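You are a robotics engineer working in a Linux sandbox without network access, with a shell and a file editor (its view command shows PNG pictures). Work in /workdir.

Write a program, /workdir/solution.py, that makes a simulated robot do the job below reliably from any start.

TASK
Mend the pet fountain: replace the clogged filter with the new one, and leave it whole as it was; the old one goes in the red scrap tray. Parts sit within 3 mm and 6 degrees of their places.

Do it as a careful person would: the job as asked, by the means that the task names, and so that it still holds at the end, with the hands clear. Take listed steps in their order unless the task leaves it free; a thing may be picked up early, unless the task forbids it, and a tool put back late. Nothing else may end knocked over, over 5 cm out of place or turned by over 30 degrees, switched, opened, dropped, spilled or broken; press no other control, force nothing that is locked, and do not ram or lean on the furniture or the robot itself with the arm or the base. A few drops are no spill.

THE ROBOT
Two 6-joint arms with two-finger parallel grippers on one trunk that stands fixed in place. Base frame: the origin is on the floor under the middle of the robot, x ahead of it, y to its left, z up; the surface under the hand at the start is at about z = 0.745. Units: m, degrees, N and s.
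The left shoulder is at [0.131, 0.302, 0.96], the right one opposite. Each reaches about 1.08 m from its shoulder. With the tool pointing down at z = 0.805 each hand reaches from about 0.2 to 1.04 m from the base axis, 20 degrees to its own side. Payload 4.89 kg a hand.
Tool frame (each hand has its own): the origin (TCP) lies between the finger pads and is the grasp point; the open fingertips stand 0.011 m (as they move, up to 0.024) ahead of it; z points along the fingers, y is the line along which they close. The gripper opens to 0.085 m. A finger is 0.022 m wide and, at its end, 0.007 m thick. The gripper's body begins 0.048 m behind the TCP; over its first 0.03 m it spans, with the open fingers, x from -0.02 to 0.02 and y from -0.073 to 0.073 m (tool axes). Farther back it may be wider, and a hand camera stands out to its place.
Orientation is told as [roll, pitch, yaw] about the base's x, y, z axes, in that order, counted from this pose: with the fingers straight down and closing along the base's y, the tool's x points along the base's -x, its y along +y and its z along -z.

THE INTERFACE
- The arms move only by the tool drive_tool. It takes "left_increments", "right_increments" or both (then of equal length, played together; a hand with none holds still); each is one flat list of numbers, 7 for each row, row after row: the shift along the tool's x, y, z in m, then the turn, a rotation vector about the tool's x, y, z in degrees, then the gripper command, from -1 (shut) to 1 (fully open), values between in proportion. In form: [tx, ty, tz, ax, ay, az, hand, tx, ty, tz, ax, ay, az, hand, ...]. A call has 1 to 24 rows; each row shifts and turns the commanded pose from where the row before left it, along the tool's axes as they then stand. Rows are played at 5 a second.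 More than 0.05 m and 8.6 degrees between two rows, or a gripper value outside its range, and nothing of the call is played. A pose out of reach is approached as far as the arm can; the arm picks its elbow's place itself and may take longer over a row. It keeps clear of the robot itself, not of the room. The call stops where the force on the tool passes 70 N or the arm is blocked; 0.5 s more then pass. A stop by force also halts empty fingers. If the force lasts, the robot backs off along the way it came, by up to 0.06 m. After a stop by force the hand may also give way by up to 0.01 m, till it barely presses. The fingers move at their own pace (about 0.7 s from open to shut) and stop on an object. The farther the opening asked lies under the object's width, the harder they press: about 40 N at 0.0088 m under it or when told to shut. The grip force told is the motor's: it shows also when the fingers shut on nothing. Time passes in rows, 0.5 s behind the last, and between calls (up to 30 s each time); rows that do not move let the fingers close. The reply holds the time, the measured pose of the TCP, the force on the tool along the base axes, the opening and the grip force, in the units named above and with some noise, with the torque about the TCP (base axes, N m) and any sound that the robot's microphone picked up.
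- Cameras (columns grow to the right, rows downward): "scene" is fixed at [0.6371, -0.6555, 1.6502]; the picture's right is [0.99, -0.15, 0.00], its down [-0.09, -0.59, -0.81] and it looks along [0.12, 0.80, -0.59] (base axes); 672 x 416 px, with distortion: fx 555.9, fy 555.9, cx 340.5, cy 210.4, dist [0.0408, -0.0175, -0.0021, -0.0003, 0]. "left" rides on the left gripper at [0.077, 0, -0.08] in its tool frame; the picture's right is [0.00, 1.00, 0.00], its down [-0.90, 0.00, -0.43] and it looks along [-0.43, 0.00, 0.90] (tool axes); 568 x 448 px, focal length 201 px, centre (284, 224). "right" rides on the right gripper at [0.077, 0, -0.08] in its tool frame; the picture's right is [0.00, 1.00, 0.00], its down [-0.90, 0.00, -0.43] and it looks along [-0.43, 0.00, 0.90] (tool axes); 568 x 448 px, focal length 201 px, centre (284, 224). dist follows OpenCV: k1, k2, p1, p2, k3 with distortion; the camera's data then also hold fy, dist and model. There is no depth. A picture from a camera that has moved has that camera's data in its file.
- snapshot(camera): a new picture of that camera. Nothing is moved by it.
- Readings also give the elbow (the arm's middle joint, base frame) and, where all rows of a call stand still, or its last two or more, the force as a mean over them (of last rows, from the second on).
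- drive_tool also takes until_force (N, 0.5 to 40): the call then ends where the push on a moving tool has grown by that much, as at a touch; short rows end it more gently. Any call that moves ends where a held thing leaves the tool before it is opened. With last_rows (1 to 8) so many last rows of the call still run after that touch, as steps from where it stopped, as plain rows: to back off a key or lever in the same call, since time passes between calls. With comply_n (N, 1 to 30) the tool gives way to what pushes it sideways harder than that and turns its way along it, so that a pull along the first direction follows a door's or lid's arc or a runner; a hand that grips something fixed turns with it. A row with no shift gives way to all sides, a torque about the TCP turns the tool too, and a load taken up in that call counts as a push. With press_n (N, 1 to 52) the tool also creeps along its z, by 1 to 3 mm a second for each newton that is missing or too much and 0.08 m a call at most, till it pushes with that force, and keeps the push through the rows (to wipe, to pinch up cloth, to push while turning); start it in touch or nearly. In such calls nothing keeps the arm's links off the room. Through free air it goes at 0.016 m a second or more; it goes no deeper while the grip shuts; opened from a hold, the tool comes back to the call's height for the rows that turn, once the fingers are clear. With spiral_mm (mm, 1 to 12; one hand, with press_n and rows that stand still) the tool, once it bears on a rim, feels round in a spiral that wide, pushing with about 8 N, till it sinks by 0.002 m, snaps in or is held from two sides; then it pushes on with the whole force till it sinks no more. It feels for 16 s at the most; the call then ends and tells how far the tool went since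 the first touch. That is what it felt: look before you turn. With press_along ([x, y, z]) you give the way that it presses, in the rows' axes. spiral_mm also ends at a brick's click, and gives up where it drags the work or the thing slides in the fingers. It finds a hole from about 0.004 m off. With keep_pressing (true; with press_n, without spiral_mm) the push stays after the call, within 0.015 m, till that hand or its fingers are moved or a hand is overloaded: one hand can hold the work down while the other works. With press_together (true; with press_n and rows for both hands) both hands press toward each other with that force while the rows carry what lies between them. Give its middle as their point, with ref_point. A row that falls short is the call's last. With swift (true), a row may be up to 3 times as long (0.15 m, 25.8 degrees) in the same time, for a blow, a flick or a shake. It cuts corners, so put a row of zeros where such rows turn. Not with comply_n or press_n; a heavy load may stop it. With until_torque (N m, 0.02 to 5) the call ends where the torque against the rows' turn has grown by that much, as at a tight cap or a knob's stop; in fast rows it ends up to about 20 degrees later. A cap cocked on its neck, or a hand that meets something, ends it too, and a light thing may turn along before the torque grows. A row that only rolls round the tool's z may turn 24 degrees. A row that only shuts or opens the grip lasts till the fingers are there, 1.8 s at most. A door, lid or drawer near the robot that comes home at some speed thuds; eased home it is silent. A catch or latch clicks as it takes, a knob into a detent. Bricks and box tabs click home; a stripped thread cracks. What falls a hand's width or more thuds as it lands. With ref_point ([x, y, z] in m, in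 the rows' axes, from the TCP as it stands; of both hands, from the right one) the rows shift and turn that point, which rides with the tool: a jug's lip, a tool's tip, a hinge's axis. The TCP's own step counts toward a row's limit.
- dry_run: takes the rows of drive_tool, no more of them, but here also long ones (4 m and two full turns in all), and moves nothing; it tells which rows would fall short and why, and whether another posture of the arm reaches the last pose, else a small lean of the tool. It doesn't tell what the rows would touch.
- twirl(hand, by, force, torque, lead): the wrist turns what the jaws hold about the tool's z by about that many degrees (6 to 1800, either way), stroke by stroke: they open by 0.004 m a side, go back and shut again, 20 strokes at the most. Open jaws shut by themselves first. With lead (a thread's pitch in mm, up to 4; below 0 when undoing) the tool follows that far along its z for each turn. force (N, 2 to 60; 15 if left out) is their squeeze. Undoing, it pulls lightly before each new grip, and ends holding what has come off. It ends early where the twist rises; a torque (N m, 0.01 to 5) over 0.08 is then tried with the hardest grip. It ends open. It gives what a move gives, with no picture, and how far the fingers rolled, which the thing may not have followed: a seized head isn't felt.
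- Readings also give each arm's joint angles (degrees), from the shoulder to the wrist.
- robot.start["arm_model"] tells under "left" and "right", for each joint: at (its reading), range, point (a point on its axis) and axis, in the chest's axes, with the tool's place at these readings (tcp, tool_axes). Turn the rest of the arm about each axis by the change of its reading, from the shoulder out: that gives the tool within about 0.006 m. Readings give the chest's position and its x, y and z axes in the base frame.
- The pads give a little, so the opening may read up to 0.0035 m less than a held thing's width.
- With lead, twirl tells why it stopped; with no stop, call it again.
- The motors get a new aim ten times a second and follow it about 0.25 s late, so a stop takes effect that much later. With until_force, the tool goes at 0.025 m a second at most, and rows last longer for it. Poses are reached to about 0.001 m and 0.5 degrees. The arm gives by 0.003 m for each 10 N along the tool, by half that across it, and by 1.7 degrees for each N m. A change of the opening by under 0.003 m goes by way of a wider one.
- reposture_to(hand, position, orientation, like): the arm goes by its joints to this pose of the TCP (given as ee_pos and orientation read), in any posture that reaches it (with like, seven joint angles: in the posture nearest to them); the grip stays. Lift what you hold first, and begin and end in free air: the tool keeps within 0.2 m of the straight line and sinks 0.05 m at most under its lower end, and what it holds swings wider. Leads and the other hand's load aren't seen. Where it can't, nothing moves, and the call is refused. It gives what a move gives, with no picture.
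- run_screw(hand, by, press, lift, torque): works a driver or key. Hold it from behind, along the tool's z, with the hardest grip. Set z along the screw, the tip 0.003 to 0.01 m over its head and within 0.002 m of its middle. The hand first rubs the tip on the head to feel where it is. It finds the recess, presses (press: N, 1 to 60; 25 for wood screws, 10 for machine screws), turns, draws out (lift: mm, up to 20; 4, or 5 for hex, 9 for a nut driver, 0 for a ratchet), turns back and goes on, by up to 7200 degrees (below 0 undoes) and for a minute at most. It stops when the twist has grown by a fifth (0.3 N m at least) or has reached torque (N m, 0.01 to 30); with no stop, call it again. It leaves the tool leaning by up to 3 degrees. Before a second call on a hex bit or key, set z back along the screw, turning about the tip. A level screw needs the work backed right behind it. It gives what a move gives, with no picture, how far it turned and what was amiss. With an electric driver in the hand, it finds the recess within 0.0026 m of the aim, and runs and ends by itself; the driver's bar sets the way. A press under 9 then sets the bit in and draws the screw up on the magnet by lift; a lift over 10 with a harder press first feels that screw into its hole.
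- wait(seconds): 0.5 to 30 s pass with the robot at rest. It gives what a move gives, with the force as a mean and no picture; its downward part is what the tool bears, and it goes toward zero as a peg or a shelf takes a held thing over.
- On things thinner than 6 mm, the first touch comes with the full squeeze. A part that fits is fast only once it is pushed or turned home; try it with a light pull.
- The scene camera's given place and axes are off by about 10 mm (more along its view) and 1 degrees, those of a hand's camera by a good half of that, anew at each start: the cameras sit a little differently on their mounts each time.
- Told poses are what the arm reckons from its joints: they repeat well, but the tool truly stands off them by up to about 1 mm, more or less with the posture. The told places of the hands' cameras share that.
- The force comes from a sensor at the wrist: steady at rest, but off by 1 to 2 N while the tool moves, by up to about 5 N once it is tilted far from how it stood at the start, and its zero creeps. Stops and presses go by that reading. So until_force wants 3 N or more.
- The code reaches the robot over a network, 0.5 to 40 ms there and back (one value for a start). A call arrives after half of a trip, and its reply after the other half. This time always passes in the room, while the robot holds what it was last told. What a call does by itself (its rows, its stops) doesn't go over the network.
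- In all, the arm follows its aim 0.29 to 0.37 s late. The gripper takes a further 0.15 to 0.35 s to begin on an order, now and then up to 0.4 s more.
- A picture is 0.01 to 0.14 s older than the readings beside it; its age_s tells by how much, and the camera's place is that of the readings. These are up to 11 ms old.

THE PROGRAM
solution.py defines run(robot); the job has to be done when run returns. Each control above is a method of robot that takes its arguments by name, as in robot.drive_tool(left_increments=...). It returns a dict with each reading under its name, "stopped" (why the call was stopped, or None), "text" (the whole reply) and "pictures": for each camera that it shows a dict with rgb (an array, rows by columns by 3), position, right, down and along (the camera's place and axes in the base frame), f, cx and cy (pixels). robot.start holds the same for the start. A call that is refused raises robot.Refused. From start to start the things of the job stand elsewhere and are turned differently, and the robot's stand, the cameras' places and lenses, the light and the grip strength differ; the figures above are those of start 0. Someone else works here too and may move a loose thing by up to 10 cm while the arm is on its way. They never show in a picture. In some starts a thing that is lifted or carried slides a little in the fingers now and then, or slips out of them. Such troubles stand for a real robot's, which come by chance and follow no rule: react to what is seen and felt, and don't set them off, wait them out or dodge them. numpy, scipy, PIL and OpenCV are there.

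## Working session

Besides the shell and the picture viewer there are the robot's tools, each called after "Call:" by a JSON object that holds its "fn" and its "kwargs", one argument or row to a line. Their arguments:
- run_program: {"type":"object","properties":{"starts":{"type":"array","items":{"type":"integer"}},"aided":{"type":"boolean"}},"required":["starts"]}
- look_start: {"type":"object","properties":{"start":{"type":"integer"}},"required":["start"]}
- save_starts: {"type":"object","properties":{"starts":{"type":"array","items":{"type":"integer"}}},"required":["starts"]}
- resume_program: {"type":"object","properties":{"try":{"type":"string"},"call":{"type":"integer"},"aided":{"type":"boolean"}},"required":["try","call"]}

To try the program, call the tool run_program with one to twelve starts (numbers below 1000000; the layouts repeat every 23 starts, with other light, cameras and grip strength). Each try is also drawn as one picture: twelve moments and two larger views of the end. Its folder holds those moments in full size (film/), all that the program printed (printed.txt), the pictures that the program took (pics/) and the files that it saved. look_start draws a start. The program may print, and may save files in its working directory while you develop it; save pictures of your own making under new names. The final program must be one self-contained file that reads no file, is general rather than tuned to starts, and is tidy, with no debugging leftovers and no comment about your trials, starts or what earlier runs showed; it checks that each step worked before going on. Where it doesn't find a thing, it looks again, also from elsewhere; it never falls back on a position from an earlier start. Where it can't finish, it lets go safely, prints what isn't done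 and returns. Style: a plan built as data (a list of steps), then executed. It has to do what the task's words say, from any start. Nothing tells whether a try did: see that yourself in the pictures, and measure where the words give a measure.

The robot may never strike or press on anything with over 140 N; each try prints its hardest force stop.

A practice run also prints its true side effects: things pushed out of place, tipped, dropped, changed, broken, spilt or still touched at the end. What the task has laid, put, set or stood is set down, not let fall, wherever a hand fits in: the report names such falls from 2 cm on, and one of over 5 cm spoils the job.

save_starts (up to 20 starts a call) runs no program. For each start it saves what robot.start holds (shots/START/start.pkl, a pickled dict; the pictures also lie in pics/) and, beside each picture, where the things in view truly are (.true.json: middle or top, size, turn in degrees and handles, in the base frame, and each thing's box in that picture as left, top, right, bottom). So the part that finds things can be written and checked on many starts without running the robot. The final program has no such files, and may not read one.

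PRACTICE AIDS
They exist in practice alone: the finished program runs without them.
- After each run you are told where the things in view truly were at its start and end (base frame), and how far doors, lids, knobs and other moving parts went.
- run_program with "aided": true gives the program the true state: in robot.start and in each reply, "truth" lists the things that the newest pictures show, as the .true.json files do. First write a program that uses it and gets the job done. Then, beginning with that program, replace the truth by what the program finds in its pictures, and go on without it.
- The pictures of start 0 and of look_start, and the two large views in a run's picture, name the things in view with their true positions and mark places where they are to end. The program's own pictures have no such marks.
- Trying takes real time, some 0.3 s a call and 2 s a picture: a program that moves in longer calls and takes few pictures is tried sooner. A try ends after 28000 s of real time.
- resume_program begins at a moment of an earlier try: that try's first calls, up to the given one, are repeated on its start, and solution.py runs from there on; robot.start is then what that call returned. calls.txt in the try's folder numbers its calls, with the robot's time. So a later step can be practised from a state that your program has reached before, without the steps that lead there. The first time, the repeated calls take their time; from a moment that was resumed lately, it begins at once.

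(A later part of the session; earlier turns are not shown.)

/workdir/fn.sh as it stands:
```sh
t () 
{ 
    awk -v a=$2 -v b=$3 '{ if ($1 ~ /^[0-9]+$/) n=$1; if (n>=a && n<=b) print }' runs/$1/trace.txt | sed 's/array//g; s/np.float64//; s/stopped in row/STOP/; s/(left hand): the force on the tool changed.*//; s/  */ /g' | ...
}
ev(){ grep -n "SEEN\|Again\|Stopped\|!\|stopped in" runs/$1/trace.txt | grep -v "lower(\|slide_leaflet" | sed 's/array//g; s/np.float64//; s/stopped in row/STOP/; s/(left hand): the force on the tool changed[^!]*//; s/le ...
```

Call:
{"fn": "run_program", "kwargs": {
  "starts": [90,91,92,93,94,95,96,97,98,99,100,101]
}}

```text
start 90: the program ran to its end; ended at 300 s after 202 calls; force stops 0; side effects: none; picture: runs/031_start90/film.png
truly, at the start (base frame, m): new filter middle [0.66, 0.052, 0.764], turned 64.0 degrees; drinking disc middle [0.884, 0.233, 0.815], turned 45.0 degrees; blue fountain dome middle [0.884, 0.233, 0.837], turned 45.0 degrees; yellow spout middle [0.884, 0.233, 0.86], turned 45.0 degrees; pet scrap top [1.085, 0.414, 0.759], turned 45.0 degrees
truly, at the end (base frame, m): drinking disc middle [0.885, 0.233, 0.815], turned 38.0 degrees; blue fountain dome middle [0.884, 0.233, 0.837], turned 44.0 degrees; yellow spout middle [0.884, 0.233, 0.86], turned 45.0 degrees; clogged filter middle [1.07, 0.399, 0.768], turned 50.0 degrees; pet scrap top [1.085, 0.414, 0.759], turned 45.0 degrees
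The fountain is whole, with the new filter; the clogged one lies in the scrap tray.

start 91: the program ran to its end; ended at 350 s after 234 calls; force stops 0; side effects: none; picture: runs/031_start91/film.png
truly, at the start (base frame, m): new filter middle [0.765, -0.017, 0.764], turned 145.0 degrees; drinking disc middle [0.884, 0.233, 0.815], turned 45.0 degrees; blue fountain dome middle [0.884, 0.233, 0.837], turned 45.0 degrees; yellow spout middle [0.884, 0.233, 0.86], turned 45.0 degrees; pet scrap top [1.085, 0.414, 0.759], turned 45.0 degrees; pet fountain leaflet middle [0.662, 0.454, 0.878], turned 53.0 degrees
truly, at the end (base frame, m): drinking disc middle [0.884, 0.233, 0.815], turned 44.0 degrees; blue fountain dome middle [0.884, 0.233, 0.837], turned 45.0 degrees; yellow spout middle [0.884, 0.233, 0.86], turned 48.0 degrees; clogged filter middle [1.069, 0.4, 0.768], turned 50.0 degrees; pet scrap top [1.085, 0.414, 0.759], turned 45.0 degrees
The fountain is whole, with the new filter; the clogged one lies in the scrap tray.

start 92: the program ran to its end; ended at 238 s after 182 calls; force stops 0; side effects: none; picture: runs/031_start92/film.png
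truly, at the start (base frame, m): new filter middle [0.508, 0.173, 0.754], turned -21.0 degrees; drinking disc middle [0.742, 0.445, 0.815], turned 45.0 degrees; blue fountain dome middle [0.742, 0.445, 0.837], turned 45.0 degrees; yellow spout middle [0.742, 0.445, 0.86], turned 45.0 degrees; pet scrap top [0.944, 0.626, 0.759], turned 45.0 degrees; pet fountain leaflet middle [0.592, 0.775, 0.878], turned 55.0 degrees
truly, at the end (base frame, m): drinking disc middle [0.743, 0.445, 0.815], turned 50.0 degrees; blue fountain dome middle [0.742, 0.445, 0.837], turned 46.0 degrees; yellow spout middle [0.742, 0.445, 0.86], turned 47.0 degrees; clogged filter middle [0.93, 0.61, 0.768], turned 50.0 degrees; pet scrap top [0.944, 0.626, 0.759], turned 45.0 degrees
The fountain is whole, with the new filter; the clogged one lies in the scrap tray.

start 93: the program ran to its end; ended at 301 s after 202 calls; force stops 0; side effects: none; picture: runs/031_start93/film.png
truly, at the start (base frame, m): new filter middle [0.717, 0.045, 0.764], turned 49.0 degrees; drinking disc middle [0.884, 0.233, 0.815], turned 45.0 degrees; blue fountain dome middle [0.884, 0.233, 0.837], turned 45.0 degrees; yellow spout middle [0.884, 0.233, 0.86], turned 45.0 degrees; pet scrap top [1.085, 0.414, 0.759], turned 45.0 degrees
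truly, at the end (base frame, m): drinking disc middle [0.884, 0.234, 0.815], turned 35.0 degrees; blue fountain dome middle [0.884, 0.234, 0.837], turned 44.0 degrees; yellow spout middle [0.884, 0.233, 0.86], turned 47.0 degrees; clogged filter middle [1.069, 0.399, 0.768], turned 50.0 degrees; pet scrap top [1.085, 0.414, 0.759], turned 45.0 degrees
The fountain is whole, with the new filter; the clogged one lies in the scrap tray.

start 94: the program ran to its end; ended at 440 s after 286 calls; force stops 0; side effects: none; picture: runs/031_start94/film.png
truly, at the start (base frame, m): new filter middle [0.695, 0.111, 0.764], turned 45.0 degrees; drinking disc middle [0.884, 0.233, 0.815], turned 45.0 degrees; blue fountain dome middle [0.884, 0.233, 0.837], turned 45.0 degrees; yellow spout middle [0.884, 0.233, 0.86], turned 45.0 degrees; pet scrap top [1.085, 0.414, 0.759], turned 45.0 degrees
truly, at the end (base frame, m): drinking disc middle [0.884, 0.234, 0.815], turned 42.0 degrees; blue fountain dome middle [0.884, 0.234, 0.837], turned 45.0 degrees; yellow spout middle [0.884, 0.234, 0.86], turned 45.0 degrees; clogged filter middle [1.069, 0.4, 0.768], turned 51.0 degrees; pet scrap top [1.084, 0.414, 0.759], turned 45.0 degrees
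Again: fit the cage, as the cage has moved.
Again: fit the cage, as the cage stood in a tight place.
The fountain is whole, with the new filter; the clogged one lies in the scrap tray.

start 95: the program ran to its end; ended at 299 s after 199 calls; force stops 0; side effects: none; picture: runs/031_start95/film.png
truly, at the start (base frame, m): new filter middle [0.667, 0.024, 0.764], turned -165.0 degrees; drinking disc middle [0.884, 0.234, 0.815], turned 45.0 degrees; blue fountain dome middle [0.884, 0.234, 0.837], turned 45.0 degrees; yellow spout middle [0.884, 0.234, 0.86], turned 45.0 degrees; pet scrap top [1.085, 0.414, 0.759], turned 45.0 degrees; pet fountain leaflet middle [0.684, 0.5, 0.878], turned 51.0 degrees
truly, at the end (base frame, m): drinking disc middle [0.884, 0.234, 0.815], turned 43.0 degrees; blue fountain dome middle [0.884, 0.234, 0.837], turned 45.0 degrees; yellow spout middle [0.884, 0.234, 0.86], turned 45.0 degrees; clogged filter middle [1.069, 0.4, 0.768], turned 50.0 degrees; pet scrap top [1.085, 0.415, 0.759], turned 45.0 degrees
The fountain is whole, with the new filter; the clogged one lies in the scrap tray.

start 96: the program ran to its end; ended at 462 s after 306 calls; force stops 0; side effects: none; picture: runs/031_start96/film.png
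truly, at the start (base frame, m): new filter middle [0.701, 0.063, 0.764], turned 31.0 degrees; drinking disc middle [0.884, 0.234, 0.815], turned 45.0 degrees; blue fountain dome middle [0.884, 0.234, 0.837], turned 45.0 degrees; yellow spout middle [0.884, 0.234, 0.86], turned 45.0 degrees; pet scrap top [1.085, 0.414, 0.759], turned 45.0 degrees; pet fountain leaflet middle [0.706, 0.488, 0.878], turned 27.0 degrees
truly, at the end (base frame, m): drinking disc middle [0.883, 0.234, 0.815], turned 56.0 degrees; blue fountain dome middle [0.884, 0.233, 0.837], turned 47.0 degrees; yellow spout middle [0.884, 0.234, 0.86], turned 138.0 degrees; clogged filter middle [1.064, 0.398, 0.768], turned 46.0 degrees; pet scrap top [1.084, 0.415, 0.759], turned 45.0 degrees
Again: take off the spout, as it slipped out of the fingers.
The fountain is whole, with the new filter; the clogged one lies in the scrap tray.

start 97: the program ran to its end; ended at 341 s after 232 calls; force stops 0; side effects: none; picture: runs/031_start97/film.png
truly, at the start (base frame, m): new filter middle [0.778, -0.073, 0.764], turned -173.0 degrees; drinking disc middle [0.884, 0.234, 0.815], turned 45.0 degrees; blue fountain dome middle [0.884, 0.234, 0.837], turned 45.0 degrees; yellow spout middle [0.884, 0.234, 0.86], turned 45.0 degrees; pet scrap top [1.085, 0.414, 0.759], turned 45.0 degrees
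truly, at the end (base frame, m): drinking disc middle [0.884, 0.233, 0.815], turned 61.0 degrees; blue fountain dome middle [0.883, 0.233, 0.837], turned 44.0 degrees; yellow spout middle [0.883, 0.233, 0.86], turned 45.0 degrees; clogged filter middle [1.069, 0.401, 0.768], turned 50.0 degrees; pet scrap top [1.084, 0.415, 0.759], turned 45.0 degrees
The fountain is whole, with the new filter; the clogged one lies in the scrap tray.

start 98: the program ran to its end; ended at 308 s after 203 calls; force stops 0; side effects: none; picture: runs/031_start98/film.png
truly, at the start (base frame, m): new filter middle [0.766, 0.063, 0.764], turned 59.0 degrees; drinking disc middle [0.884, 0.233, 0.815], turned 45.0 degrees; blue fountain dome middle [0.884, 0.233, 0.837], turned 45.0 degrees; yellow spout middle [0.884, 0.233, 0.86], turned 45.0 degrees; pet scrap top [1.085, 0.414, 0.759], turned 45.0 degrees
truly, at the end (base frame, m): drinking disc middle [0.883, 0.234, 0.815], turned 45.0 degrees; blue fountain dome middle [0.883, 0.233, 0.837], turned 45.0 degrees; yellow spout middle [0.884, 0.233, 0.86], turned 44.0 degrees; clogged filter middle [1.07, 0.399, 0.768], turned 50.0 degrees; pet scrap top [1.085, 0.414, 0.759], turned 45.0 degrees
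The fountain is whole, with the new filter; the clogged one lies in the scrap tray.

start 99: the program ran to its end; ended at 349 s after 233 calls; force stops 0; side effects: none; picture: runs/031_start99/film.png
truly, at the start (base frame, m): new filter middle [0.703, 0.042, 0.764], turned 131.0 degrees; drinking disc middle [0.884, 0.233, 0.815], turned 45.0 degrees; blue fountain dome middle [0.884, 0.233, 0.837], turned 45.0 degrees; yellow spout middle [0.884, 0.233, 0.86], turned 45.0 degrees; pet scrap top [1.085, 0.414, 0.759], turned 45.0 degrees
truly, at the end (base frame, m): drinking disc middle [0.884, 0.234, 0.815], turned 42.0 degrees; blue fountain dome middle [0.884, 0.234, 0.837], turned 44.0 degrees; yellow spout middle [0.884, 0.233, 0.86], turned 44.0 degrees; clogged filter middle [1.07, 0.398, 0.768], turned 50.0 degrees; pet scrap top [1.085, 0.414, 0.759], turned 45.0 degrees
The fountain is whole, with the new filter; the clogged one lies in the scrap tray.

start 100: the program ran to its end; ended at 301 s after 201 calls; force stops 0; side effects: none; picture: runs/031_start100/film.png
truly, at the start (base frame, m): new filter middle [0.789, -0.129, 0.764], turned 132.0 degrees; drinking disc middle [0.919, 0.198, 0.815], turned 45.0 degrees; blue fountain dome middle [0.919, 0.198, 0.837], turned 45.0 degrees; yellow spout middle [0.919, 0.198, 0.86], turned 45.0 degrees; pet scrap top [1.121, 0.378, 0.759], turned 45.0 degrees
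truly, at the end (base frame, m): drinking disc middle [0.92, 0.198, 0.815], turned 59.0 degrees; blue fountain dome middle [0.92, 0.198, 0.837], turned 44.0 degrees; yellow spout middle [0.919, 0.198, 0.86], turned 45.0 degrees; clogged filter middle [1.101, 0.362, 0.768], turned 41.0 degrees; pet scrap top [1.119, 0.379, 0.759], turned 45.0 degrees
The fountain is whole, with the new filter; the clogged one lies in the scrap tray.

start 101: the program ran to its end; ended at 307 s after 203 calls; force stops 0; side effects: none; picture: runs/031_start101/film.png
truly, at the start (base frame, m): new filter middle [0.766, 0.021, 0.764], turned 34.0 degrees; drinking disc middle [0.884, 0.234, 0.815], turned 45.0 degrees; blue fountain dome middle [0.884, 0.234, 0.837], turned 45.0 degrees; yellow spout middle [0.884, 0.234, 0.86], turned 45.0 degrees; pet scrap top [1.085, 0.414, 0.759], turned 45.0 degrees; pet fountain leaflet middle [0.703, 0.497, 0.878], turned 29.0 degrees
truly, at the end (base frame, m): drinking disc middle [0.884, 0.234, 0.815], turned 35.0 degrees; blue fountain dome middle [0.883, 0.234, 0.837], turned 45.0 degrees; yellow spout middle [0.883, 0.234, 0.86], turned 46.0 degrees; clogged filter middle [1.071, 0.4, 0.768], turned 50.0 degrees; pet scrap top [1.085, 0.414, 0.759], turned 45.0 degrees
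The fountain is whole, with the new filter; the clogged one lies in the scrap tray.
```

```bash
cd /workdir && . ./fn.sh; ev 031_start94 220 | head -40; echo; ev 031_start96 220 | head -40
```

```text
 49 84.5 l take_off(spout)/pick(spout)/lift/carry [0.8799, 0.2326, 0.9024] F [0.8, 0.1, -1.1] !heard: pop
122 186.9 l scrap(clogged)/carry [1.0661, 0.3984, 0.7863] F [0.5, 0.8, 0.3] {'until_force': 3} STOP 13 
141 212.7 l fit(new)/slide_on(new)/push_home(new) [0.8801, 0.2326, 0.8095] F [0.4, 0.2, 0.6] {'until_force': 8} STOP 21 
Again: fit the cage, as the cage has moved.
171 271.3 l fit_cage/fit(cage)/pick(cage)/move_out(cage) [0.615, 0.0906, 0.7849] F [-0.2, 0.5, -0.2] {'until_force': 3} STOP 9 
Again: fit the cage, as the cage stood in a tight place.
207 320.9 l fit_cage/fit(cage)/slide_on(cage)/push_home(cage) [0.8799, 0.233, 0.8065] F [0.1, 0.5, 0.6] {'until_force': 8} STOP 24 
230 356.1 l fit(disc)/slide_on(disc)/push_home(disc) [0.8804, 0.233, 0.8354] F [0.7, 0.2, 0.5] {'until_force': 8} STOP 24 
248 377.6 l fit(dome)/slide_on(dome)/push_home(dome) [0.881, 0.2328, 0.8517] F [0.1, 0.2, 0.7] {'until_force': 8} STOP 13 
266 397.1 l fit(spout)/slide_on(spout)/push_home(spout) [0.8793, 0.2317, 0.88] F [-0.1, 0.6, 0.4] {'until_force': 15} STOP 7 !heard: snap

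 50 84.3 l take_off(spout)/pick(spout)/lift/carry [0.8806, 0.2311, 0.9027] F [-1.0, 0.8, 0.3] !heard: pop
Again: take off the spout, as it slipped out of the fingers.
 78 130.8 l recover(spout)/stand_up(spout)/move_out(spout) [0.6262, 0.0817, 0.7858] F [-0.6, 1.2, 0.3] {'until_force': 3} STOP 9 
175 277.1 l scrap(clogged)/carry [1.0612, 0.3946, 0.7823] F [-1.4, 0.9, 2.5] {'until_force': 3} STOP 13 
194 302.1 l fit(new)/slide_on(new)/push_home(new) [0.8797, 0.232, 0.8089] F [-1.2, 0.0, 2.1] {'until_force': 8} STOP 22 
227 351.9 l fit_cage/fit(cage)/slide_on(cage)/push_home(cage) [0.8808, 0.2327, 0.8058] F [-0.7, 0.2, 2.1] {'until_force': 8} STOP 24 
252 386.7 l fit(disc)/slide_on(disc)/push_home(disc) [0.8783, 0.2308, 0.8348] F [-0.9, 0.3, 2.4] {'until_force': 8} STOP 24 
270 407.3 l fit(dome)/slide_on(dome)/push_home(dome) [0.8804, 0.2315, 0.8513] F [-0.9, 0.0, 2.4] {'until_force': 8} STOP 13 
286 425.9 l fit(spout)/slide_on(spout)/push_home(spout) [0.8803, 0.2312, 0.8784] F [-0.9, 1.0, 1.7] {'until_force': 15} STOP 8 !heard: snap
```

View /workdir/runs/031_start94/film.png

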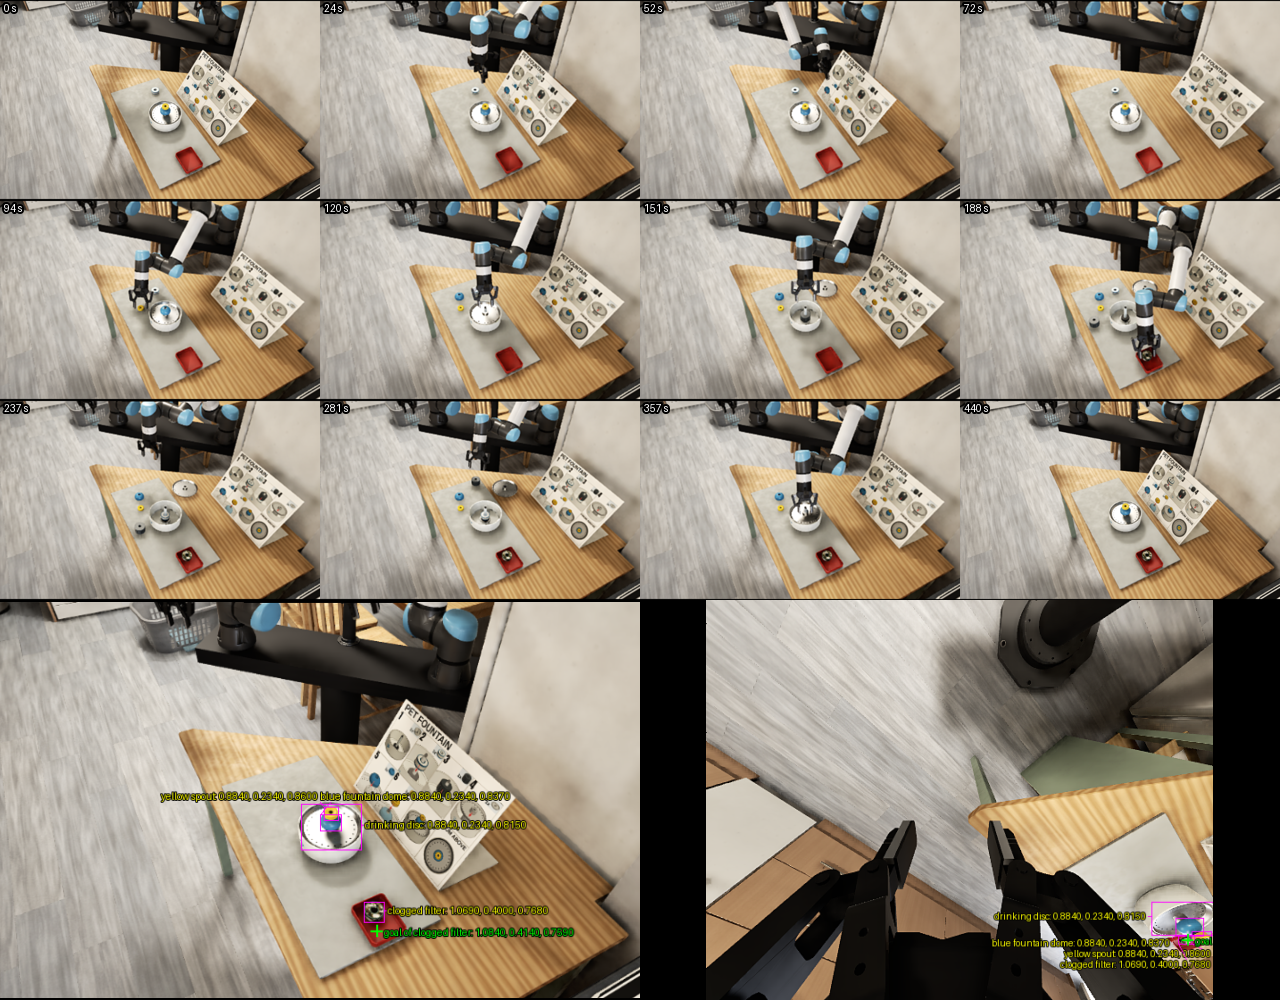

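```bash
cd /workdir && . ./fn.sh; t 031_start94 142 185 200; echo; t 031_start96 46 84 200
```

```text
142 214.0 l fit(new)/slide_on(new)/let_go(new)/open_to [0.8801, 0.2325, 0.8094] F [0.2, 0.5, -0.8] w 0.066 0.0 
143 215.5 l fit(new)/slide_on(new)/let_go(new) [0.8802, 0.2324, 0.8896] F [0.2, 0.2, -1.0] w 0.066 0.1 
 sight new filter [0.883 0.234 0.782] 0.02 -> (([0.8827, 0.2346, 0.7815]), 1.0, 0.0)
145 217.2 l fit_cage/fit(cage)/pick(cage)/locate(cage)/travel [0.8801, 0.2327, 0.9149] F [-0.1, 0.8, -1.3] w 0.076 0.1 
146 218.8 l fit_cage/fit(cage)/pick(cage)/locate(cage)/travel [0.957, 0.0876, 0.9142] F [0.4, 0.3, -1.2] w 0.076 0.0 
147 219.7 l fit_cage/fit(cage)/pick(cage)/locate(cage)/travel [0.957, 0.0877, 0.9006] F [1.0, 0.2, -1.0] w 0.076 0.0 
 sight cage [0.96 0.089 0.755] 0.02 -> (([0.9598, 0.0896, 0.7554]), 0.96, 0.0)
149 220.9 l fit_cage/fit(cage)/pick(cage) [0.9567, 0.0884, 0.8358] F [0.5, 0.4, -0.7] w 0.076 0.1 
 sight cage [0.96 0.09 0.755] 0.015 -> (([0.966 , 0.0984, 0.754 ]), 0.92, 0.0)
Again: fit the cage, as the cage has moved.
151 222.1 l fit_cage/fit(cage)/pick(cage)/locate(cage)/travel [0.9573, 0.0881, 0.9007] F [0.6, 0.6, -1.0] w 0.076 0.0 
 sight cage [0.96 0.09 0.755] 0.02 -> None
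 sight cage [0.96 0.09 0.755] 0.13 -> (([0.9891, 0.1325, 0.7554]), 0.94, 0.0)
153 223.1 l fit_cage/fit(cage)/pick(cage)/locate(cage)/travel [0.9571, 0.0881, 0.9145] F [0.1, 0.3, -0.7] w 0.076 0.0 
154 224.2 l fit_cage/fit(cage)/pick(cage)/locate(cage)/travel [0.9858, 0.1311, 0.9149] F [0.1, 0.0, -0.4] w 0.076 0.1 
155 225.1 l fit_cage/fit(cage)/pick(cage)/locate(cage)/travel [0.9862, 0.1316, 0.9009] F [0.2, 0.5, -0.6] w 0.076 0.0 
 sight cage [0.989 0.132 0.755] 0.02 -> (([0.9892, 0.1326, 0.755 ]), 0.97, 0.0)
157 228.8 l fit_cage/fit(cage)/pick(cage)/move_out(cage)/travel [0.9863, 0.1316, 0.9147] F [-0.1, 0.3, -0.7] w 0.07 0.1 
158 231.5 l fit_cage/fit(cage)/pick(cage)/move_out(cage)/travel [0.6001, 0.0504, 0.9441] F [-0.4, 0.3, -0.2] w 0.07 0.0 
159 237.0 l fit_cage/fit(cage)/pick(cage)/move_out(cage)/travel [0.6, 0.0501, 0.9443] F [-0.2, 0.1, -0.3] w 0.07 0.1 
160 241.7 l fit_cage/fit(cage)/pick(cage)/move_out(cage)/travel [0.6, 0.0501, 0.9442] F [-0.1, 0.3, -0.2] w 0.07 0.0 
161 244.4 l fit_cage/fit(cage)/pick(cage)/move_out(cage)/travel [0.9849, 0.1355, 0.9143] F [-0.3, 0.6, -0.2] w 0.07 0.2 
162 245.6 l fit_cage/fit(cage)/pick(cage)/move_out(cage)/travel [0.9856, 0.1354, 0.845] F [-0.7, 0.8, 0.4] w 0.07 0.1 
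163 248.9 l fit_cage/fit(cage)/pick(cage)/move_out(cage)/descend(cage) [0.9857, 0.1356, 0.7848] F [-0.8, 0.4, -0.1] w 0.07 0.0 {'until_force': 6} 
164 250.8 l fit_cage/fit(cage)/pick(cage)/move_out(cage)/grasp(cage)/open_to [0.9857, 0.1356, 0.7849] F [-0.2, 0.4, 0.1] w 0.0535 40.2 
165 252.5 l fit_cage/fit(cage)/pick(cage)/move_out(cage)/travel [0.9858, 0.1365, 0.9239] F [-0.4, 0.2, -0.5] w 0.0535 40.2 
166 255.1 l fit_cage/fit(cage)/pick(cage)/move_out(cage)/travel [0.5998, 0.0512, 0.9553] F [-0.1, 0.0, -0.3] w 0.0535 40.5 
167 260.6 l fit_cage/fit(cage)/pick(cage)/move_out(cage)/travel [0.5996, 0.0511, 0.9558] F [0.2, -0.3, -0.4] w 0.0535 41.1 
168 266.1 l fit_cage/fit(cage)/pick(cage)/move_out(cage)/travel [0.5996, 0.0511, 0.9557] F [0.1, 0.4, -0.1] w 0.0532 37.8 
169 267.4 l fit_cage/fit(cage)/pick(cage)/move_out(cage)/travel [0.615, 0.0901, 0.9252] F [-0.1, 0.0, -0.5] w 0.0532 38.0 
170 268.7 l fit_cage/fit(cage)/pick(cage)/move_out(cage)/travel [0.6146, 0.0904, 0.8158] F [-0.1, 0.1, -0.3] w 0.0532 38.1 
171 271.3 l fit_cage/fit(cage)/pick(cage)/move_out(cage) [0.615, 0.0906, 0.7849] F [-0.2, 0.5, -0.2] w 0.0527 38.1 {'until_force': 3} STOP 9 
172 272.8 l fit_cage/fit(cage)/pick(cage)/move_out(cage)/open_to [0.615, 0.0906, 0.7849] F [-0.4, 0.6, -0.1] w 0.0793 0.1 
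173 274.2 l fit_cage/fit(cage)/pick(cage)/move_out(cage) [0.6146, 0.0906, 0.865] F [-0.1, 0.2, -0.3] w 0.0793 0.1 
Again: fit the cage, as the cage stood in a tight place.
174 275.4 l recover(cage)/stand_up(cage)/search(cage)/peer/travel [0.6142, 0.0907, 0.9153] F [0.0, 0.4, -0.5] w 0.0793 0.0 
175 276.7 l recover(cage)/stand_up(cage)/search(cage)/peer/travel [0.5651, 0.085, 1.0052] F [-0.1, 0.2, -0.6] w 0.0793 0.2 
 sight bowl [0.883 0.235 0.755] 0.01 -> (([0.8837, 0.2351, 0.7551]), 0.94, 0.0)
 sight cage [0.884 0.235 0.77 ] 0.01 -> None
 sight cage [0.619 0.09 0.755] 0.25 -> (([0.6201, 0.0898, 0.7539]), 0.99, 0.0)
 sight cage [0.884 0.235 0.804] 0.09 -> None
177 279.8 l recover(cage)/stand_up(cage)/search(cage)/scan(cage)/inspect(cage)/peer/travel [0.5857, 0.0867, 0.9146] F [0.0, 0.5, -0.5] w 0.0793 0.0 
178 280.9 l recover(cage)/stand_up(cage)/search(cage)/scan(cage)/inspect(cage)/peer/travel [0.5858, 0.0867, 0.8557] F [0.0, 0.4, -0.2] w 0.0793 0.1 
180 282.0 l recover(cage)/stand_up(cage)/search(cage)/scan(cage)/inspect(cage)/peer/travel [0.5863, 0.0869, 0.9149] F [-0.1, -0.2, -0.8] w 0.0793 0.0 
181 284.5 l recover(cage)/stand_up(cage)/search(cage)/scan(cage)/inspect(cage)/peer/travel [0.5172, 0.135, 0.9152] F [0.4, -0.4, -0.1] w 0.0793 0.1 
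182 285.8 l recover(cage)/stand_up(cage)/search(cage)/scan(cage)/inspect(cage)/peer/travel [0.5169, 0.1346, 0.8285] F [0.3, 0.1, -0.6] w 0.0793 0.2 
184 287.2 l recover(cage)/stand_up(cage)/search(cage)/scan(cage)/inspect(cage)/peer/travel [0.517, 0.1346, 0.9152] F [-0.2, 0.0, -0.3] w 0.0793 0.1 
185 289.9 l recover(cage)/stand_up(cage)/search(cage)/scan(cage)/inspect(cage)/peer/travel [0.49, 0.08, 0.9152] F [0.2, 0.9, -0.7] w 0.0793 0.0 

 47 81.0 l take_off(spout)/pick(spout)/descend(spout) [0.8811, 0.2315, 0.877] F [-0.8, 0.7, 1.2] w 0.0584 0.2 {'until_force': 6} 
 sight spout [0.884 0.234 0.849] 0.015 -> (([0.884 , 0.2338, 0.8496]), 0.92, 0.0)
 49 83.3 l take_off(spout)/pick(spout)/grasp(spout)/open_to [0.8808, 0.2315, 0.8768] F [-1.9, 1.2, 0.8] w 0.0356 31.7 
 50 84.3 l take_off(spout)/pick(spout)/lift/carry [0.8806, 0.2311, 0.9027] F [-1.0, 0.8, 0.3] w 0.0356 32.2 !heard: pop
 51 86.0 l take_off(spout)/lower(spout)/bring/travel [0.734, 0.1782, 0.9037] F [-0.7, 0.7, 0.1] w 0.0356 0.2 
 52 87.2 l take_off(spout)/lower(spout)/bring/travel/open_to [0.7343, 0.178, 0.9034] F [-1.0, 0.4, 0.4] w 0.0572 0.1 !heard: thud
Again: take off the spout, as it slipped out of the fingers.
 53 88.0 l recover(spout)/stand_up(spout)/search(spout)/peer/travel [0.7344, 0.178, 0.9145] F [-1.2, 0.7, -0.4] w 0.0572 0.0 
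 54 89.2 l recover(spout)/stand_up(spout)/search(spout)/peer/travel [0.7058, 0.136, 1.0051] F [-1.2, 1.0, 0.3] w 0.0572 0.1 
 sight bowl [0.884 0.233 0.752] 0.01 -> (([0.8837, 0.2343, 0.7516]), 0.99, 0.0)
 sight spout [0.884 0.234 0.849] 0.01 -> None
 sight spout [0.737 0.18 0.755] 0.25 -> (([0.7115, 0.2101, 0.7515]), 0.85, 0.0)
 sight spout [0.884 0.234 0.801] 0.09 -> None
 56 93.1 l recover(spout)/stand_up(spout)/search(spout)/scan(spout)/inspect(spout)/peer/travel [0.7038, 0.1764, 0.9147] F [-1.5, 0.9, 0.3] w 0.0572 0.1 
 57 94.1 l recover(spout)/stand_up(spout)/search(spout)/scan(spout)/inspect(spout)/peer/travel [0.7044, 0.1774, 0.8443] F [-1.2, 1.3, 0.7] w 0.0572 0.0 
 59 95.2 l recover(spout)/stand_up(spout)/search(spout)/scan(spout)/inspect(spout)/peer/travel [0.7042, 0.1766, 0.9154] F [-1.0, 0.9, -0.4] w 0.0572 0.2 
 60 97.6 l recover(spout)/stand_up(spout)/search(spout)/scan(spout)/inspect(spout)/peer/travel [0.5865, 0.1716, 0.9147] F [-0.5, 0.8, 0.8] w 0.0572 0.0 
 61 99.0 l recover(spout)/stand_up(spout)/search(spout)/scan(spout)/inspect(spout)/peer/travel [0.5876, 0.172, 0.7933] F [-1.0, 0.3, 1.2] w 0.0572 0.1 
 63 100.7 l recover(spout)/stand_up(spout)/search(spout)/scan(spout)/inspect(spout)/peer/travel [0.5874, 0.1719, 0.9149] F [-0.9, 0.0, 0.6] w 0.0572 0.1 
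 64 102.5 l recover(spout)/stand_up(spout)/search(spout)/scan(spout)/inspect(spout)/peer/travel [0.5992, 0.0502, 0.9449] F [-0.4, 0.5, 0.3] w 0.0572 0.0 
 65 103.9 l recover(spout)/stand_up(spout)/search(spout)/scan(spout)/inspect(spout)/peer/travel [0.7415, 0.1022, 0.9154] F [-0.8, -0.2, 0.3] w 0.0572 0.0 
 66 105.1 l recover(spout)/stand_up(spout)/search(spout)/scan(spout)/inspect(spout)/peer/travel [0.7411, 0.1021, 0.8176] F [-0.7, 0.2, 0.6] w 0.0572 0.1 
 68 111.6 l recover(spout)/stand_up(spout)/move_out(spout)/travel [0.741, 0.1018, 0.9146] F [0.3, 0.1, 0.0] w 0.0524 0.1 
 69 113.7 l recover(spout)/stand_up(spout)/move_out(spout)/travel [0.6993, 0.2037, 0.9144] F [-1.5, 2.2, 0.9] w 0.0524 0.1 
 70 114.7 l recover(spout)/stand_up(spout)/move_out(spout)/travel [0.6989, 0.2037, 0.8366] F [-1.7, 1.6, 1.7] w 0.0524 0.0 
 71 117.9 l recover(spout)/stand_up(spout)/move_out(spout)/descend(spout) [0.6994, 0.2036, 0.776] F [-1.9, 1.3, 1.4] w 0.0524 0.0 {'until_force': 6} 
 72 119.7 l recover(spout)/stand_up(spout)/move_out(spout)/grasp(spout)/open_to [0.6994, 0.2036, 0.776] F [-1.9, 1.4, 1.2] w 0.0352 32.0 
 73 121.4 l recover(spout)/stand_up(spout)/move_out(spout)/travel [0.6992, 0.2033, 0.9251] F [-2.0, 1.9, 1.2] w 0.0352 31.7 
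 74 123.6 l recover(spout)/stand_up(spout)/move_out(spout)/travel [0.6009, 0.0489, 0.955] F [0.1, 0.7, -0.3] w 0.0352 32.2 
 75 125.2 l recover(spout)/stand_up(spout)/move_out(spout)/travel [0.6008, 0.0494, 0.9542] F [-0.2, -0.4, 0.1] w 0.0352 32.1 
 76 127.0 l recover(spout)/stand_up(spout)/move_out(spout)/travel [0.6267, 0.0815, 0.9251] F [-0.5, 0.9, -0.1] w 0.0352 31.6 
 77 128.2 l recover(spout)/stand_up(spout)/move_out(spout)/travel [0.6269, 0.0818, 0.8162] F [-0.7, 1.4, 0.0] w 0.0352 32.0 
 78 130.8 l recover(spout)/stand_up(spout)/move_out(spout) [0.6262, 0.0817, 0.7858] F [-0.6, 1.2, 0.3] w 0.0352 31.9 {'until_force': 3} STOP 9 
 79 132.2 l recover(spout)/stand_up(spout)/move_out(spout)/open_to [0.6262, 0.0817, 0.7858] F [-0.7, 1.5, 0.5] w 0.0608 0.0 
 80 133.6 l recover(spout)/stand_up(spout)/move_out(spout) [0.6265, 0.0814, 0.8661] F [-0.4, 1.1, -0.7] w 0.0612 0.1 
 81 134.8 l recover(spout)/stand_up(spout)/search(spout)/peer/travel [0.6269, 0.0815, 0.9147] F [0.1, 1.6, -0.9] w 0.0612 0.0 
 82 137.4 l recover(spout)/stand_up(spout)/search(spout)/peer/travel [0.5486, 0.0779, 0.9154] F [-0.1, -0.2, 0.5] w 0.0612 0.0 
 83 138.6 l recover(spout)/stand_up(spout)/search(spout)/peer/travel [0.549, 0.0778, 1.0046] F [-0.9, -0.2, 0.6] w 0.0608 0.1 
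 sight bowl [0.884 0.234 0.752] 0.01 -> (([0.8825, 0.2356, 0.7514]), 0.96, 0.0)
 sight spout [0.883 0.236 0.849] 0.01 -> None
 sight spout [0.603 0.08 0.755] 0.25 -> None
 sight spout [0.883 0.236 0.801] 0.09 -> None
```

Call:
{"fn": "run_program", "kwargs": {
  "starts": [102,103,104,105,106,107,108,109,110,111,112,113]
}}

```text
start 102: the program ran to its end; ended at 350 s after 239 calls; force stops 0; side effects: none; picture: runs/032_start102/film.png
truly, at the start (base frame, m): new filter middle [0.829, -0.027, 0.764], turned -26.0 degrees; drinking disc middle [0.884, 0.233, 0.815], turned 45.0 degrees; blue fountain dome middle [0.884, 0.233, 0.837], turned 45.0 degrees; yellow spout middle [0.884, 0.233, 0.86], turned 45.0 degrees; pet scrap top [1.085, 0.414, 0.759], turned 45.0 degrees; pet fountain leaflet middle [0.691, 0.455, 0.878], turned 45.0 degrees
truly, at the end (base frame, m): drinking disc middle [0.884, 0.233, 0.815], turned 43.0 degrees; blue fountain dome middle [0.883, 0.233, 0.837], turned 45.0 degrees; yellow spout middle [0.884, 0.233, 0.86], turned 45.0 degrees; clogged filter middle [1.07, 0.398, 0.768], turned 50.0 degrees; pet scrap top [1.085, 0.414, 0.759], turned 45.0 degrees
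The fountain is whole, with the new filter; the clogged one lies in the scrap tray.

start 103: the program ran to its end; ended at 312 s after 214 calls; force stops 0; side effects: none; picture: runs/032_start103/film.png
truly, at the start (base frame, m): new filter middle [0.667, 0.021, 0.764], turned 55.0 degrees; drinking disc middle [0.884, 0.234, 0.815], turned 45.0 degrees; blue fountain dome middle [0.884, 0.234, 0.837], turned 45.0 degrees; yellow spout middle [0.884, 0.234, 0.86], turned 45.0 degrees; pet scrap top [1.085, 0.414, 0.759], turned 45.0 degrees; pet fountain leaflet middle [0.72, 0.458, 0.878], turned 44.0 degrees
truly, at the end (base frame, m): drinking disc middle [0.884, 0.234, 0.815], turned 36.0 degrees; blue fountain dome middle [0.884, 0.234, 0.837], turned 44.0 degrees; yellow spout middle [0.884, 0.234, 0.86], turned 44.0 degrees; clogged filter middle [1.069, 0.4, 0.768], turned 50.0 degrees; pet scrap top [1.085, 0.414, 0.759], turned 45.0 degrees
Again: take off the dome, as it slipped out of the fingers.
The fountain is whole, with the new filter; the clogged one lies in the scrap tray.

start 104: the program ran to its end; ended at 374 s after 246 calls; force stops 0; side effects: none; picture: runs/032_start104/film.png
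truly, at the start (base frame, m): new filter middle [0.728, -0.066, 0.764], turned -82.0 degrees; drinking disc middle [0.884, 0.233, 0.815], turned 45.0 degrees; blue fountain dome middle [0.884, 0.233, 0.837], turned 45.0 degrees; yellow spout middle [0.884, 0.233, 0.86], turned 45.0 degrees; pet scrap top [1.085, 0.414, 0.759], turned 45.0 degrees
truly, at the end (base frame, m): drinking disc middle [0.883, 0.235, 0.815], turned 50.0 degrees; blue fountain dome middle [0.883, 0.235, 0.837], turned 45.0 degrees; yellow spout middle [0.883, 0.235, 0.86], turned 48.0 degrees; clogged filter middle [1.07, 0.399, 0.768], turned 50.0 degrees; pet scrap top [1.085, 0.414, 0.759], turned 45.0 degrees
The fountain is whole, with the new filter; the clogged one lies in the scrap tray.

start 105: the program ran to its end; ended at 342 s after 232 calls; force stops 0; side effects: none; picture: runs/032_start105/film.png
truly, at the start (base frame, m): new filter middle [0.709, 0.122, 0.764], turned -22.0 degrees; drinking disc middle [0.884, 0.233, 0.815], turned 45.0 degrees; blue fountain dome middle [0.884, 0.233, 0.837], turned 45.0 degrees; yellow spout middle [0.884, 0.233, 0.86], turned 45.0 degrees; pet scrap top [1.085, 0.414, 0.759], turned 45.0 degrees
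truly, at the end (base frame, m): drinking disc middle [0.885, 0.233, 0.815], turned 44.0 degrees; blue fountain dome middle [0.884, 0.232, 0.837], turned 46.0 degrees; yellow spout middle [0.884, 0.233, 0.86], turned 46.0 degrees; clogged filter middle [1.068, 0.398, 0.768], turned 47.0 degrees; pet scrap top [1.085, 0.414, 0.759], turned 45.0 degrees
The fountain is whole, with the new filter; the clogged one lies in the scrap tray.

start 106: the program ran to its end; ended at 325 s after 214 calls; force stops 0; side effects: none; picture: runs/032_start106/film.png
truly, at the start (base frame, m): new filter middle [0.815, -0.025, 0.764], turned -122.0 degrees; drinking disc middle [0.919, 0.198, 0.815], turned 45.0 degrees; blue fountain dome middle [0.919, 0.198, 0.837], turned 45.0 degrees; yellow spout middle [0.919, 0.198, 0.86], turned 45.0 degrees; pet scrap top [1.121, 0.378, 0.759], turned 45.0 degrees
truly, at the end (base frame, m): drinking disc middle [0.919, 0.198, 0.815], turned 55.0 degrees; blue fountain dome middle [0.919, 0.198, 0.837], turned 45.0 degrees; yellow spout middle [0.919, 0.198, 0.86], turned 45.0 degrees; clogged filter middle [1.103, 0.364, 0.768], turned 47.0 degrees; pet scrap top [1.119, 0.38, 0.759], turned 45.0 degrees
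The fountain is whole, with the new filter; the clogged one lies in the scrap tray.

start 107: the program ran to its end; ended at 336 s after 224 calls; force stops 0; side effects: none; picture: runs/032_start107/film.png
truly, at the start (base frame, m): new filter middle [0.825, -0.023, 0.764], turned 101.0 degrees; drinking disc middle [0.884, 0.234, 0.815], turned 45.0 degrees; blue fountain dome middle [0.884, 0.234, 0.837], turned 45.0 degrees; yellow spout middle [0.884, 0.234, 0.86], turned 45.0 degrees; pet scrap top [1.085, 0.414, 0.759], turned 45.0 degrees
truly, at the end (base frame, m): drinking disc middle [0.884, 0.234, 0.815], turned 65.0 degrees; blue fountain dome middle [1.001, 0.147, 0.766], turned 54.0 degrees; yellow spout middle [0.854, 0.081, 0.763], turned 36.0 degrees; clogged filter middle [1.068, 0.401, 0.768], turned 47.0 degrees; pet scrap top [1.084, 0.415, 0.759], turned 44.0 degrees
Again: take off the spout, as it slipped out of the fingers.
Again: fit the dome, as the dome has moved.
Again: fit the dome, as the left arm has no way to go.
Again: fit the dome, as the left arm has no way to go.
Again: fit the dome, as the left arm has no way to go.
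Again: fit the dome, as the left arm has no way to go.
Again: fit the dome, as the left arm has no way to go.
Stopped, as 6 tries have failed. Not done: fit the dome; push the spout home; put the leaflet back.

start 108: the program ran to its end; ended at 362 s after 248 calls; force stops 0; side effects: none; picture: runs/032_start108/film.png
truly, at the start (base frame, m): new filter middle [0.641, -0.026, 0.754], turned -72.0 degrees; drinking disc middle [0.884, 0.233, 0.815], turned 45.0 degrees; blue fountain dome middle [0.884, 0.233, 0.837], turned 45.0 degrees; yellow spout middle [0.884, 0.233, 0.86], turned 45.0 degrees; pet scrap top [1.085, 0.414, 0.759], turned 45.0 degrees
truly, at the end (base frame, m): drinking disc middle [0.884, 0.233, 0.815], turned 54.0 degrees; blue fountain dome middle [0.884, 0.233, 0.837], turned 45.0 degrees; yellow spout middle [0.884, 0.233, 0.86], turned 45.0 degrees; clogged filter middle [1.068, 0.399, 0.768], turned 50.0 degrees; pet scrap top [1.085, 0.414, 0.759], turned 45.0 degrees
The fountain is whole, with the new filter; the clogged one lies in the scrap tray.

start 109: the program ran to its end; ended at 308 s after 202 calls; force stops 0; side effects: none; picture: runs/032_start109/film.png
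truly, at the start (base frame, m): new filter middle [0.762, 0.039, 0.764], turned -144.0 degrees; drinking disc middle [0.884, 0.233, 0.815], turned 45.0 degrees; blue fountain dome middle [0.884, 0.233, 0.837], turned 45.0 degrees; yellow spout middle [0.884, 0.233, 0.86], turned 45.0 degrees; pet scrap top [1.085, 0.414, 0.759], turned 45.0 degrees
truly, at the end (base frame, m): drinking disc middle [0.884, 0.233, 0.815], turned 36.0 degrees; blue fountain dome middle [0.883, 0.233, 0.837], turned 44.0 degrees; yellow spout middle [0.884, 0.233, 0.86], turned 44.0 degrees; clogged filter middle [1.07, 0.399, 0.768], turned 50.0 degrees; pet scrap top [1.085, 0.414, 0.759], turned 45.0 degrees
The fountain is whole, with the new filter; the clogged one lies in the scrap tray.

start 110: the program ran to its end; ended at 305 s after 206 calls; force stops 0; side effects: none; picture: runs/032_start110/film.png
truly, at the start (base frame, m): new filter middle [0.671, 0.091, 0.764], turned -131.0 degrees; drinking disc middle [0.884, 0.233, 0.815], turned 45.0 degrees; blue fountain dome middle [0.884, 0.233, 0.837], turned 45.0 degrees; yellow spout middle [0.884, 0.233, 0.86], turned 45.0 degrees; pet scrap top [1.085, 0.414, 0.759], turned 45.0 degrees; pet fountain leaflet middle [0.692, 0.452, 0.878], turned 49.0 degrees
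truly, at the end (base frame, m): drinking disc middle [0.884, 0.233, 0.815], turned 41.0 degrees; blue fountain dome middle [0.884, 0.234, 0.837], turned 35.0 degrees; yellow spout middle [0.884, 0.233, 0.86], turned 44.0 degrees; clogged filter middle [1.072, 0.399, 0.768], turned 50.0 degrees; pet scrap top [1.085, 0.414, 0.759], turned 45.0 degrees
Again: fit the new filter, as the fingers met something by the new filter.
The fountain is whole, with the new filter; the clogged one lies in the scrap tray.

start 111: the program ran to its end; ended at 388 s after 246 calls; force stops 0; side effects: none; picture: runs/032_start111/film.png
truly, at the start (base frame, m): new filter middle [0.636, 0.09, 0.764], turned 40.0 degrees; drinking disc middle [0.849, 0.339, 0.815], turned 45.0 degrees; blue fountain dome middle [0.849, 0.339, 0.837], turned 45.0 degrees; yellow spout middle [0.849, 0.339, 0.86], turned 45.0 degrees; pet scrap top [1.05, 0.52, 0.759], turned 45.0 degrees; pet fountain leaflet middle [0.671, 0.566, 0.878], turned 34.0 degrees
truly, at the end (base frame, m): drinking disc middle [0.851, 0.343, 0.815], turned 45.0 degrees; blue fountain dome middle [0.85, 0.343, 0.837], turned 45.0 degrees; yellow spout middle [0.85, 0.343, 0.86], turned 45.0 degrees; clogged filter middle [1.035, 0.508, 0.768], turned 50.0 degrees; pet scrap top [1.049, 0.521, 0.759], turned 45.0 degrees
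The fountain is whole, with the new filter; the clogged one lies in the scrap tray.

start 112: the program ran to its end; ended at 343 s after 235 calls; force stops 0; side effects: none; picture: runs/032_start112/film.png
truly, at the start (base frame, m): new filter middle [0.764, -0.048, 0.764], turned -66.0 degrees; drinking disc middle [0.884, 0.234, 0.815], turned 45.0 degrees; blue fountain dome middle [0.884, 0.234, 0.837], turned 45.0 degrees; yellow spout middle [0.884, 0.234, 0.86], turned 45.0 degrees; pet scrap top [1.085, 0.414, 0.759], turned 45.0 degrees; pet fountain leaflet middle [0.684, 0.434, 0.878], turned 41.0 degrees
truly, at the end (base frame, m): drinking disc middle [0.885, 0.234, 0.815], turned 50.0 degrees; blue fountain dome middle [0.884, 0.233, 0.837], turned 44.0 degrees; yellow spout middle [0.884, 0.234, 0.86], turned 45.0 degrees; clogged filter middle [1.07, 0.399, 0.768], turned 50.0 degrees; pet scrap top [1.085, 0.414, 0.759], turned 45.0 degrees
The fountain is whole, with the new filter; the clogged one lies in the scrap tray.

start 113: the program ran to its end; ended at 326 s after 229 calls; force stops 0; side effects: none; picture: runs/032_start113/film.png
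truly, at the start (base frame, m): new filter middle [0.66, 0.052, 0.764], turned 64.0 degrees; drinking disc middle [0.884, 0.233, 0.815], turned 45.0 degrees; blue fountain dome middle [0.884, 0.233, 0.837], turned 45.0 degrees; yellow spout middle [0.884, 0.233, 0.86], turned 45.0 degrees; pet scrap top [1.085, 0.414, 0.759], turned 45.0 degrees
truly, at the end (base frame, m): drinking disc middle [0.884, 0.234, 0.815], turned 43.0 degrees; blue fountain dome middle [0.884, 0.234, 0.837], turned 44.0 degrees; yellow spout middle [0.884, 0.233, 0.86], turned 44.0 degrees; clogged filter middle [1.069, 0.399, 0.768], turned 50.0 degrees; pet scrap top [1.085, 0.414, 0.759], turned 45.0 degrees
The fountain is whole, with the new filter; the clogged one lies in the scrap tray.
```

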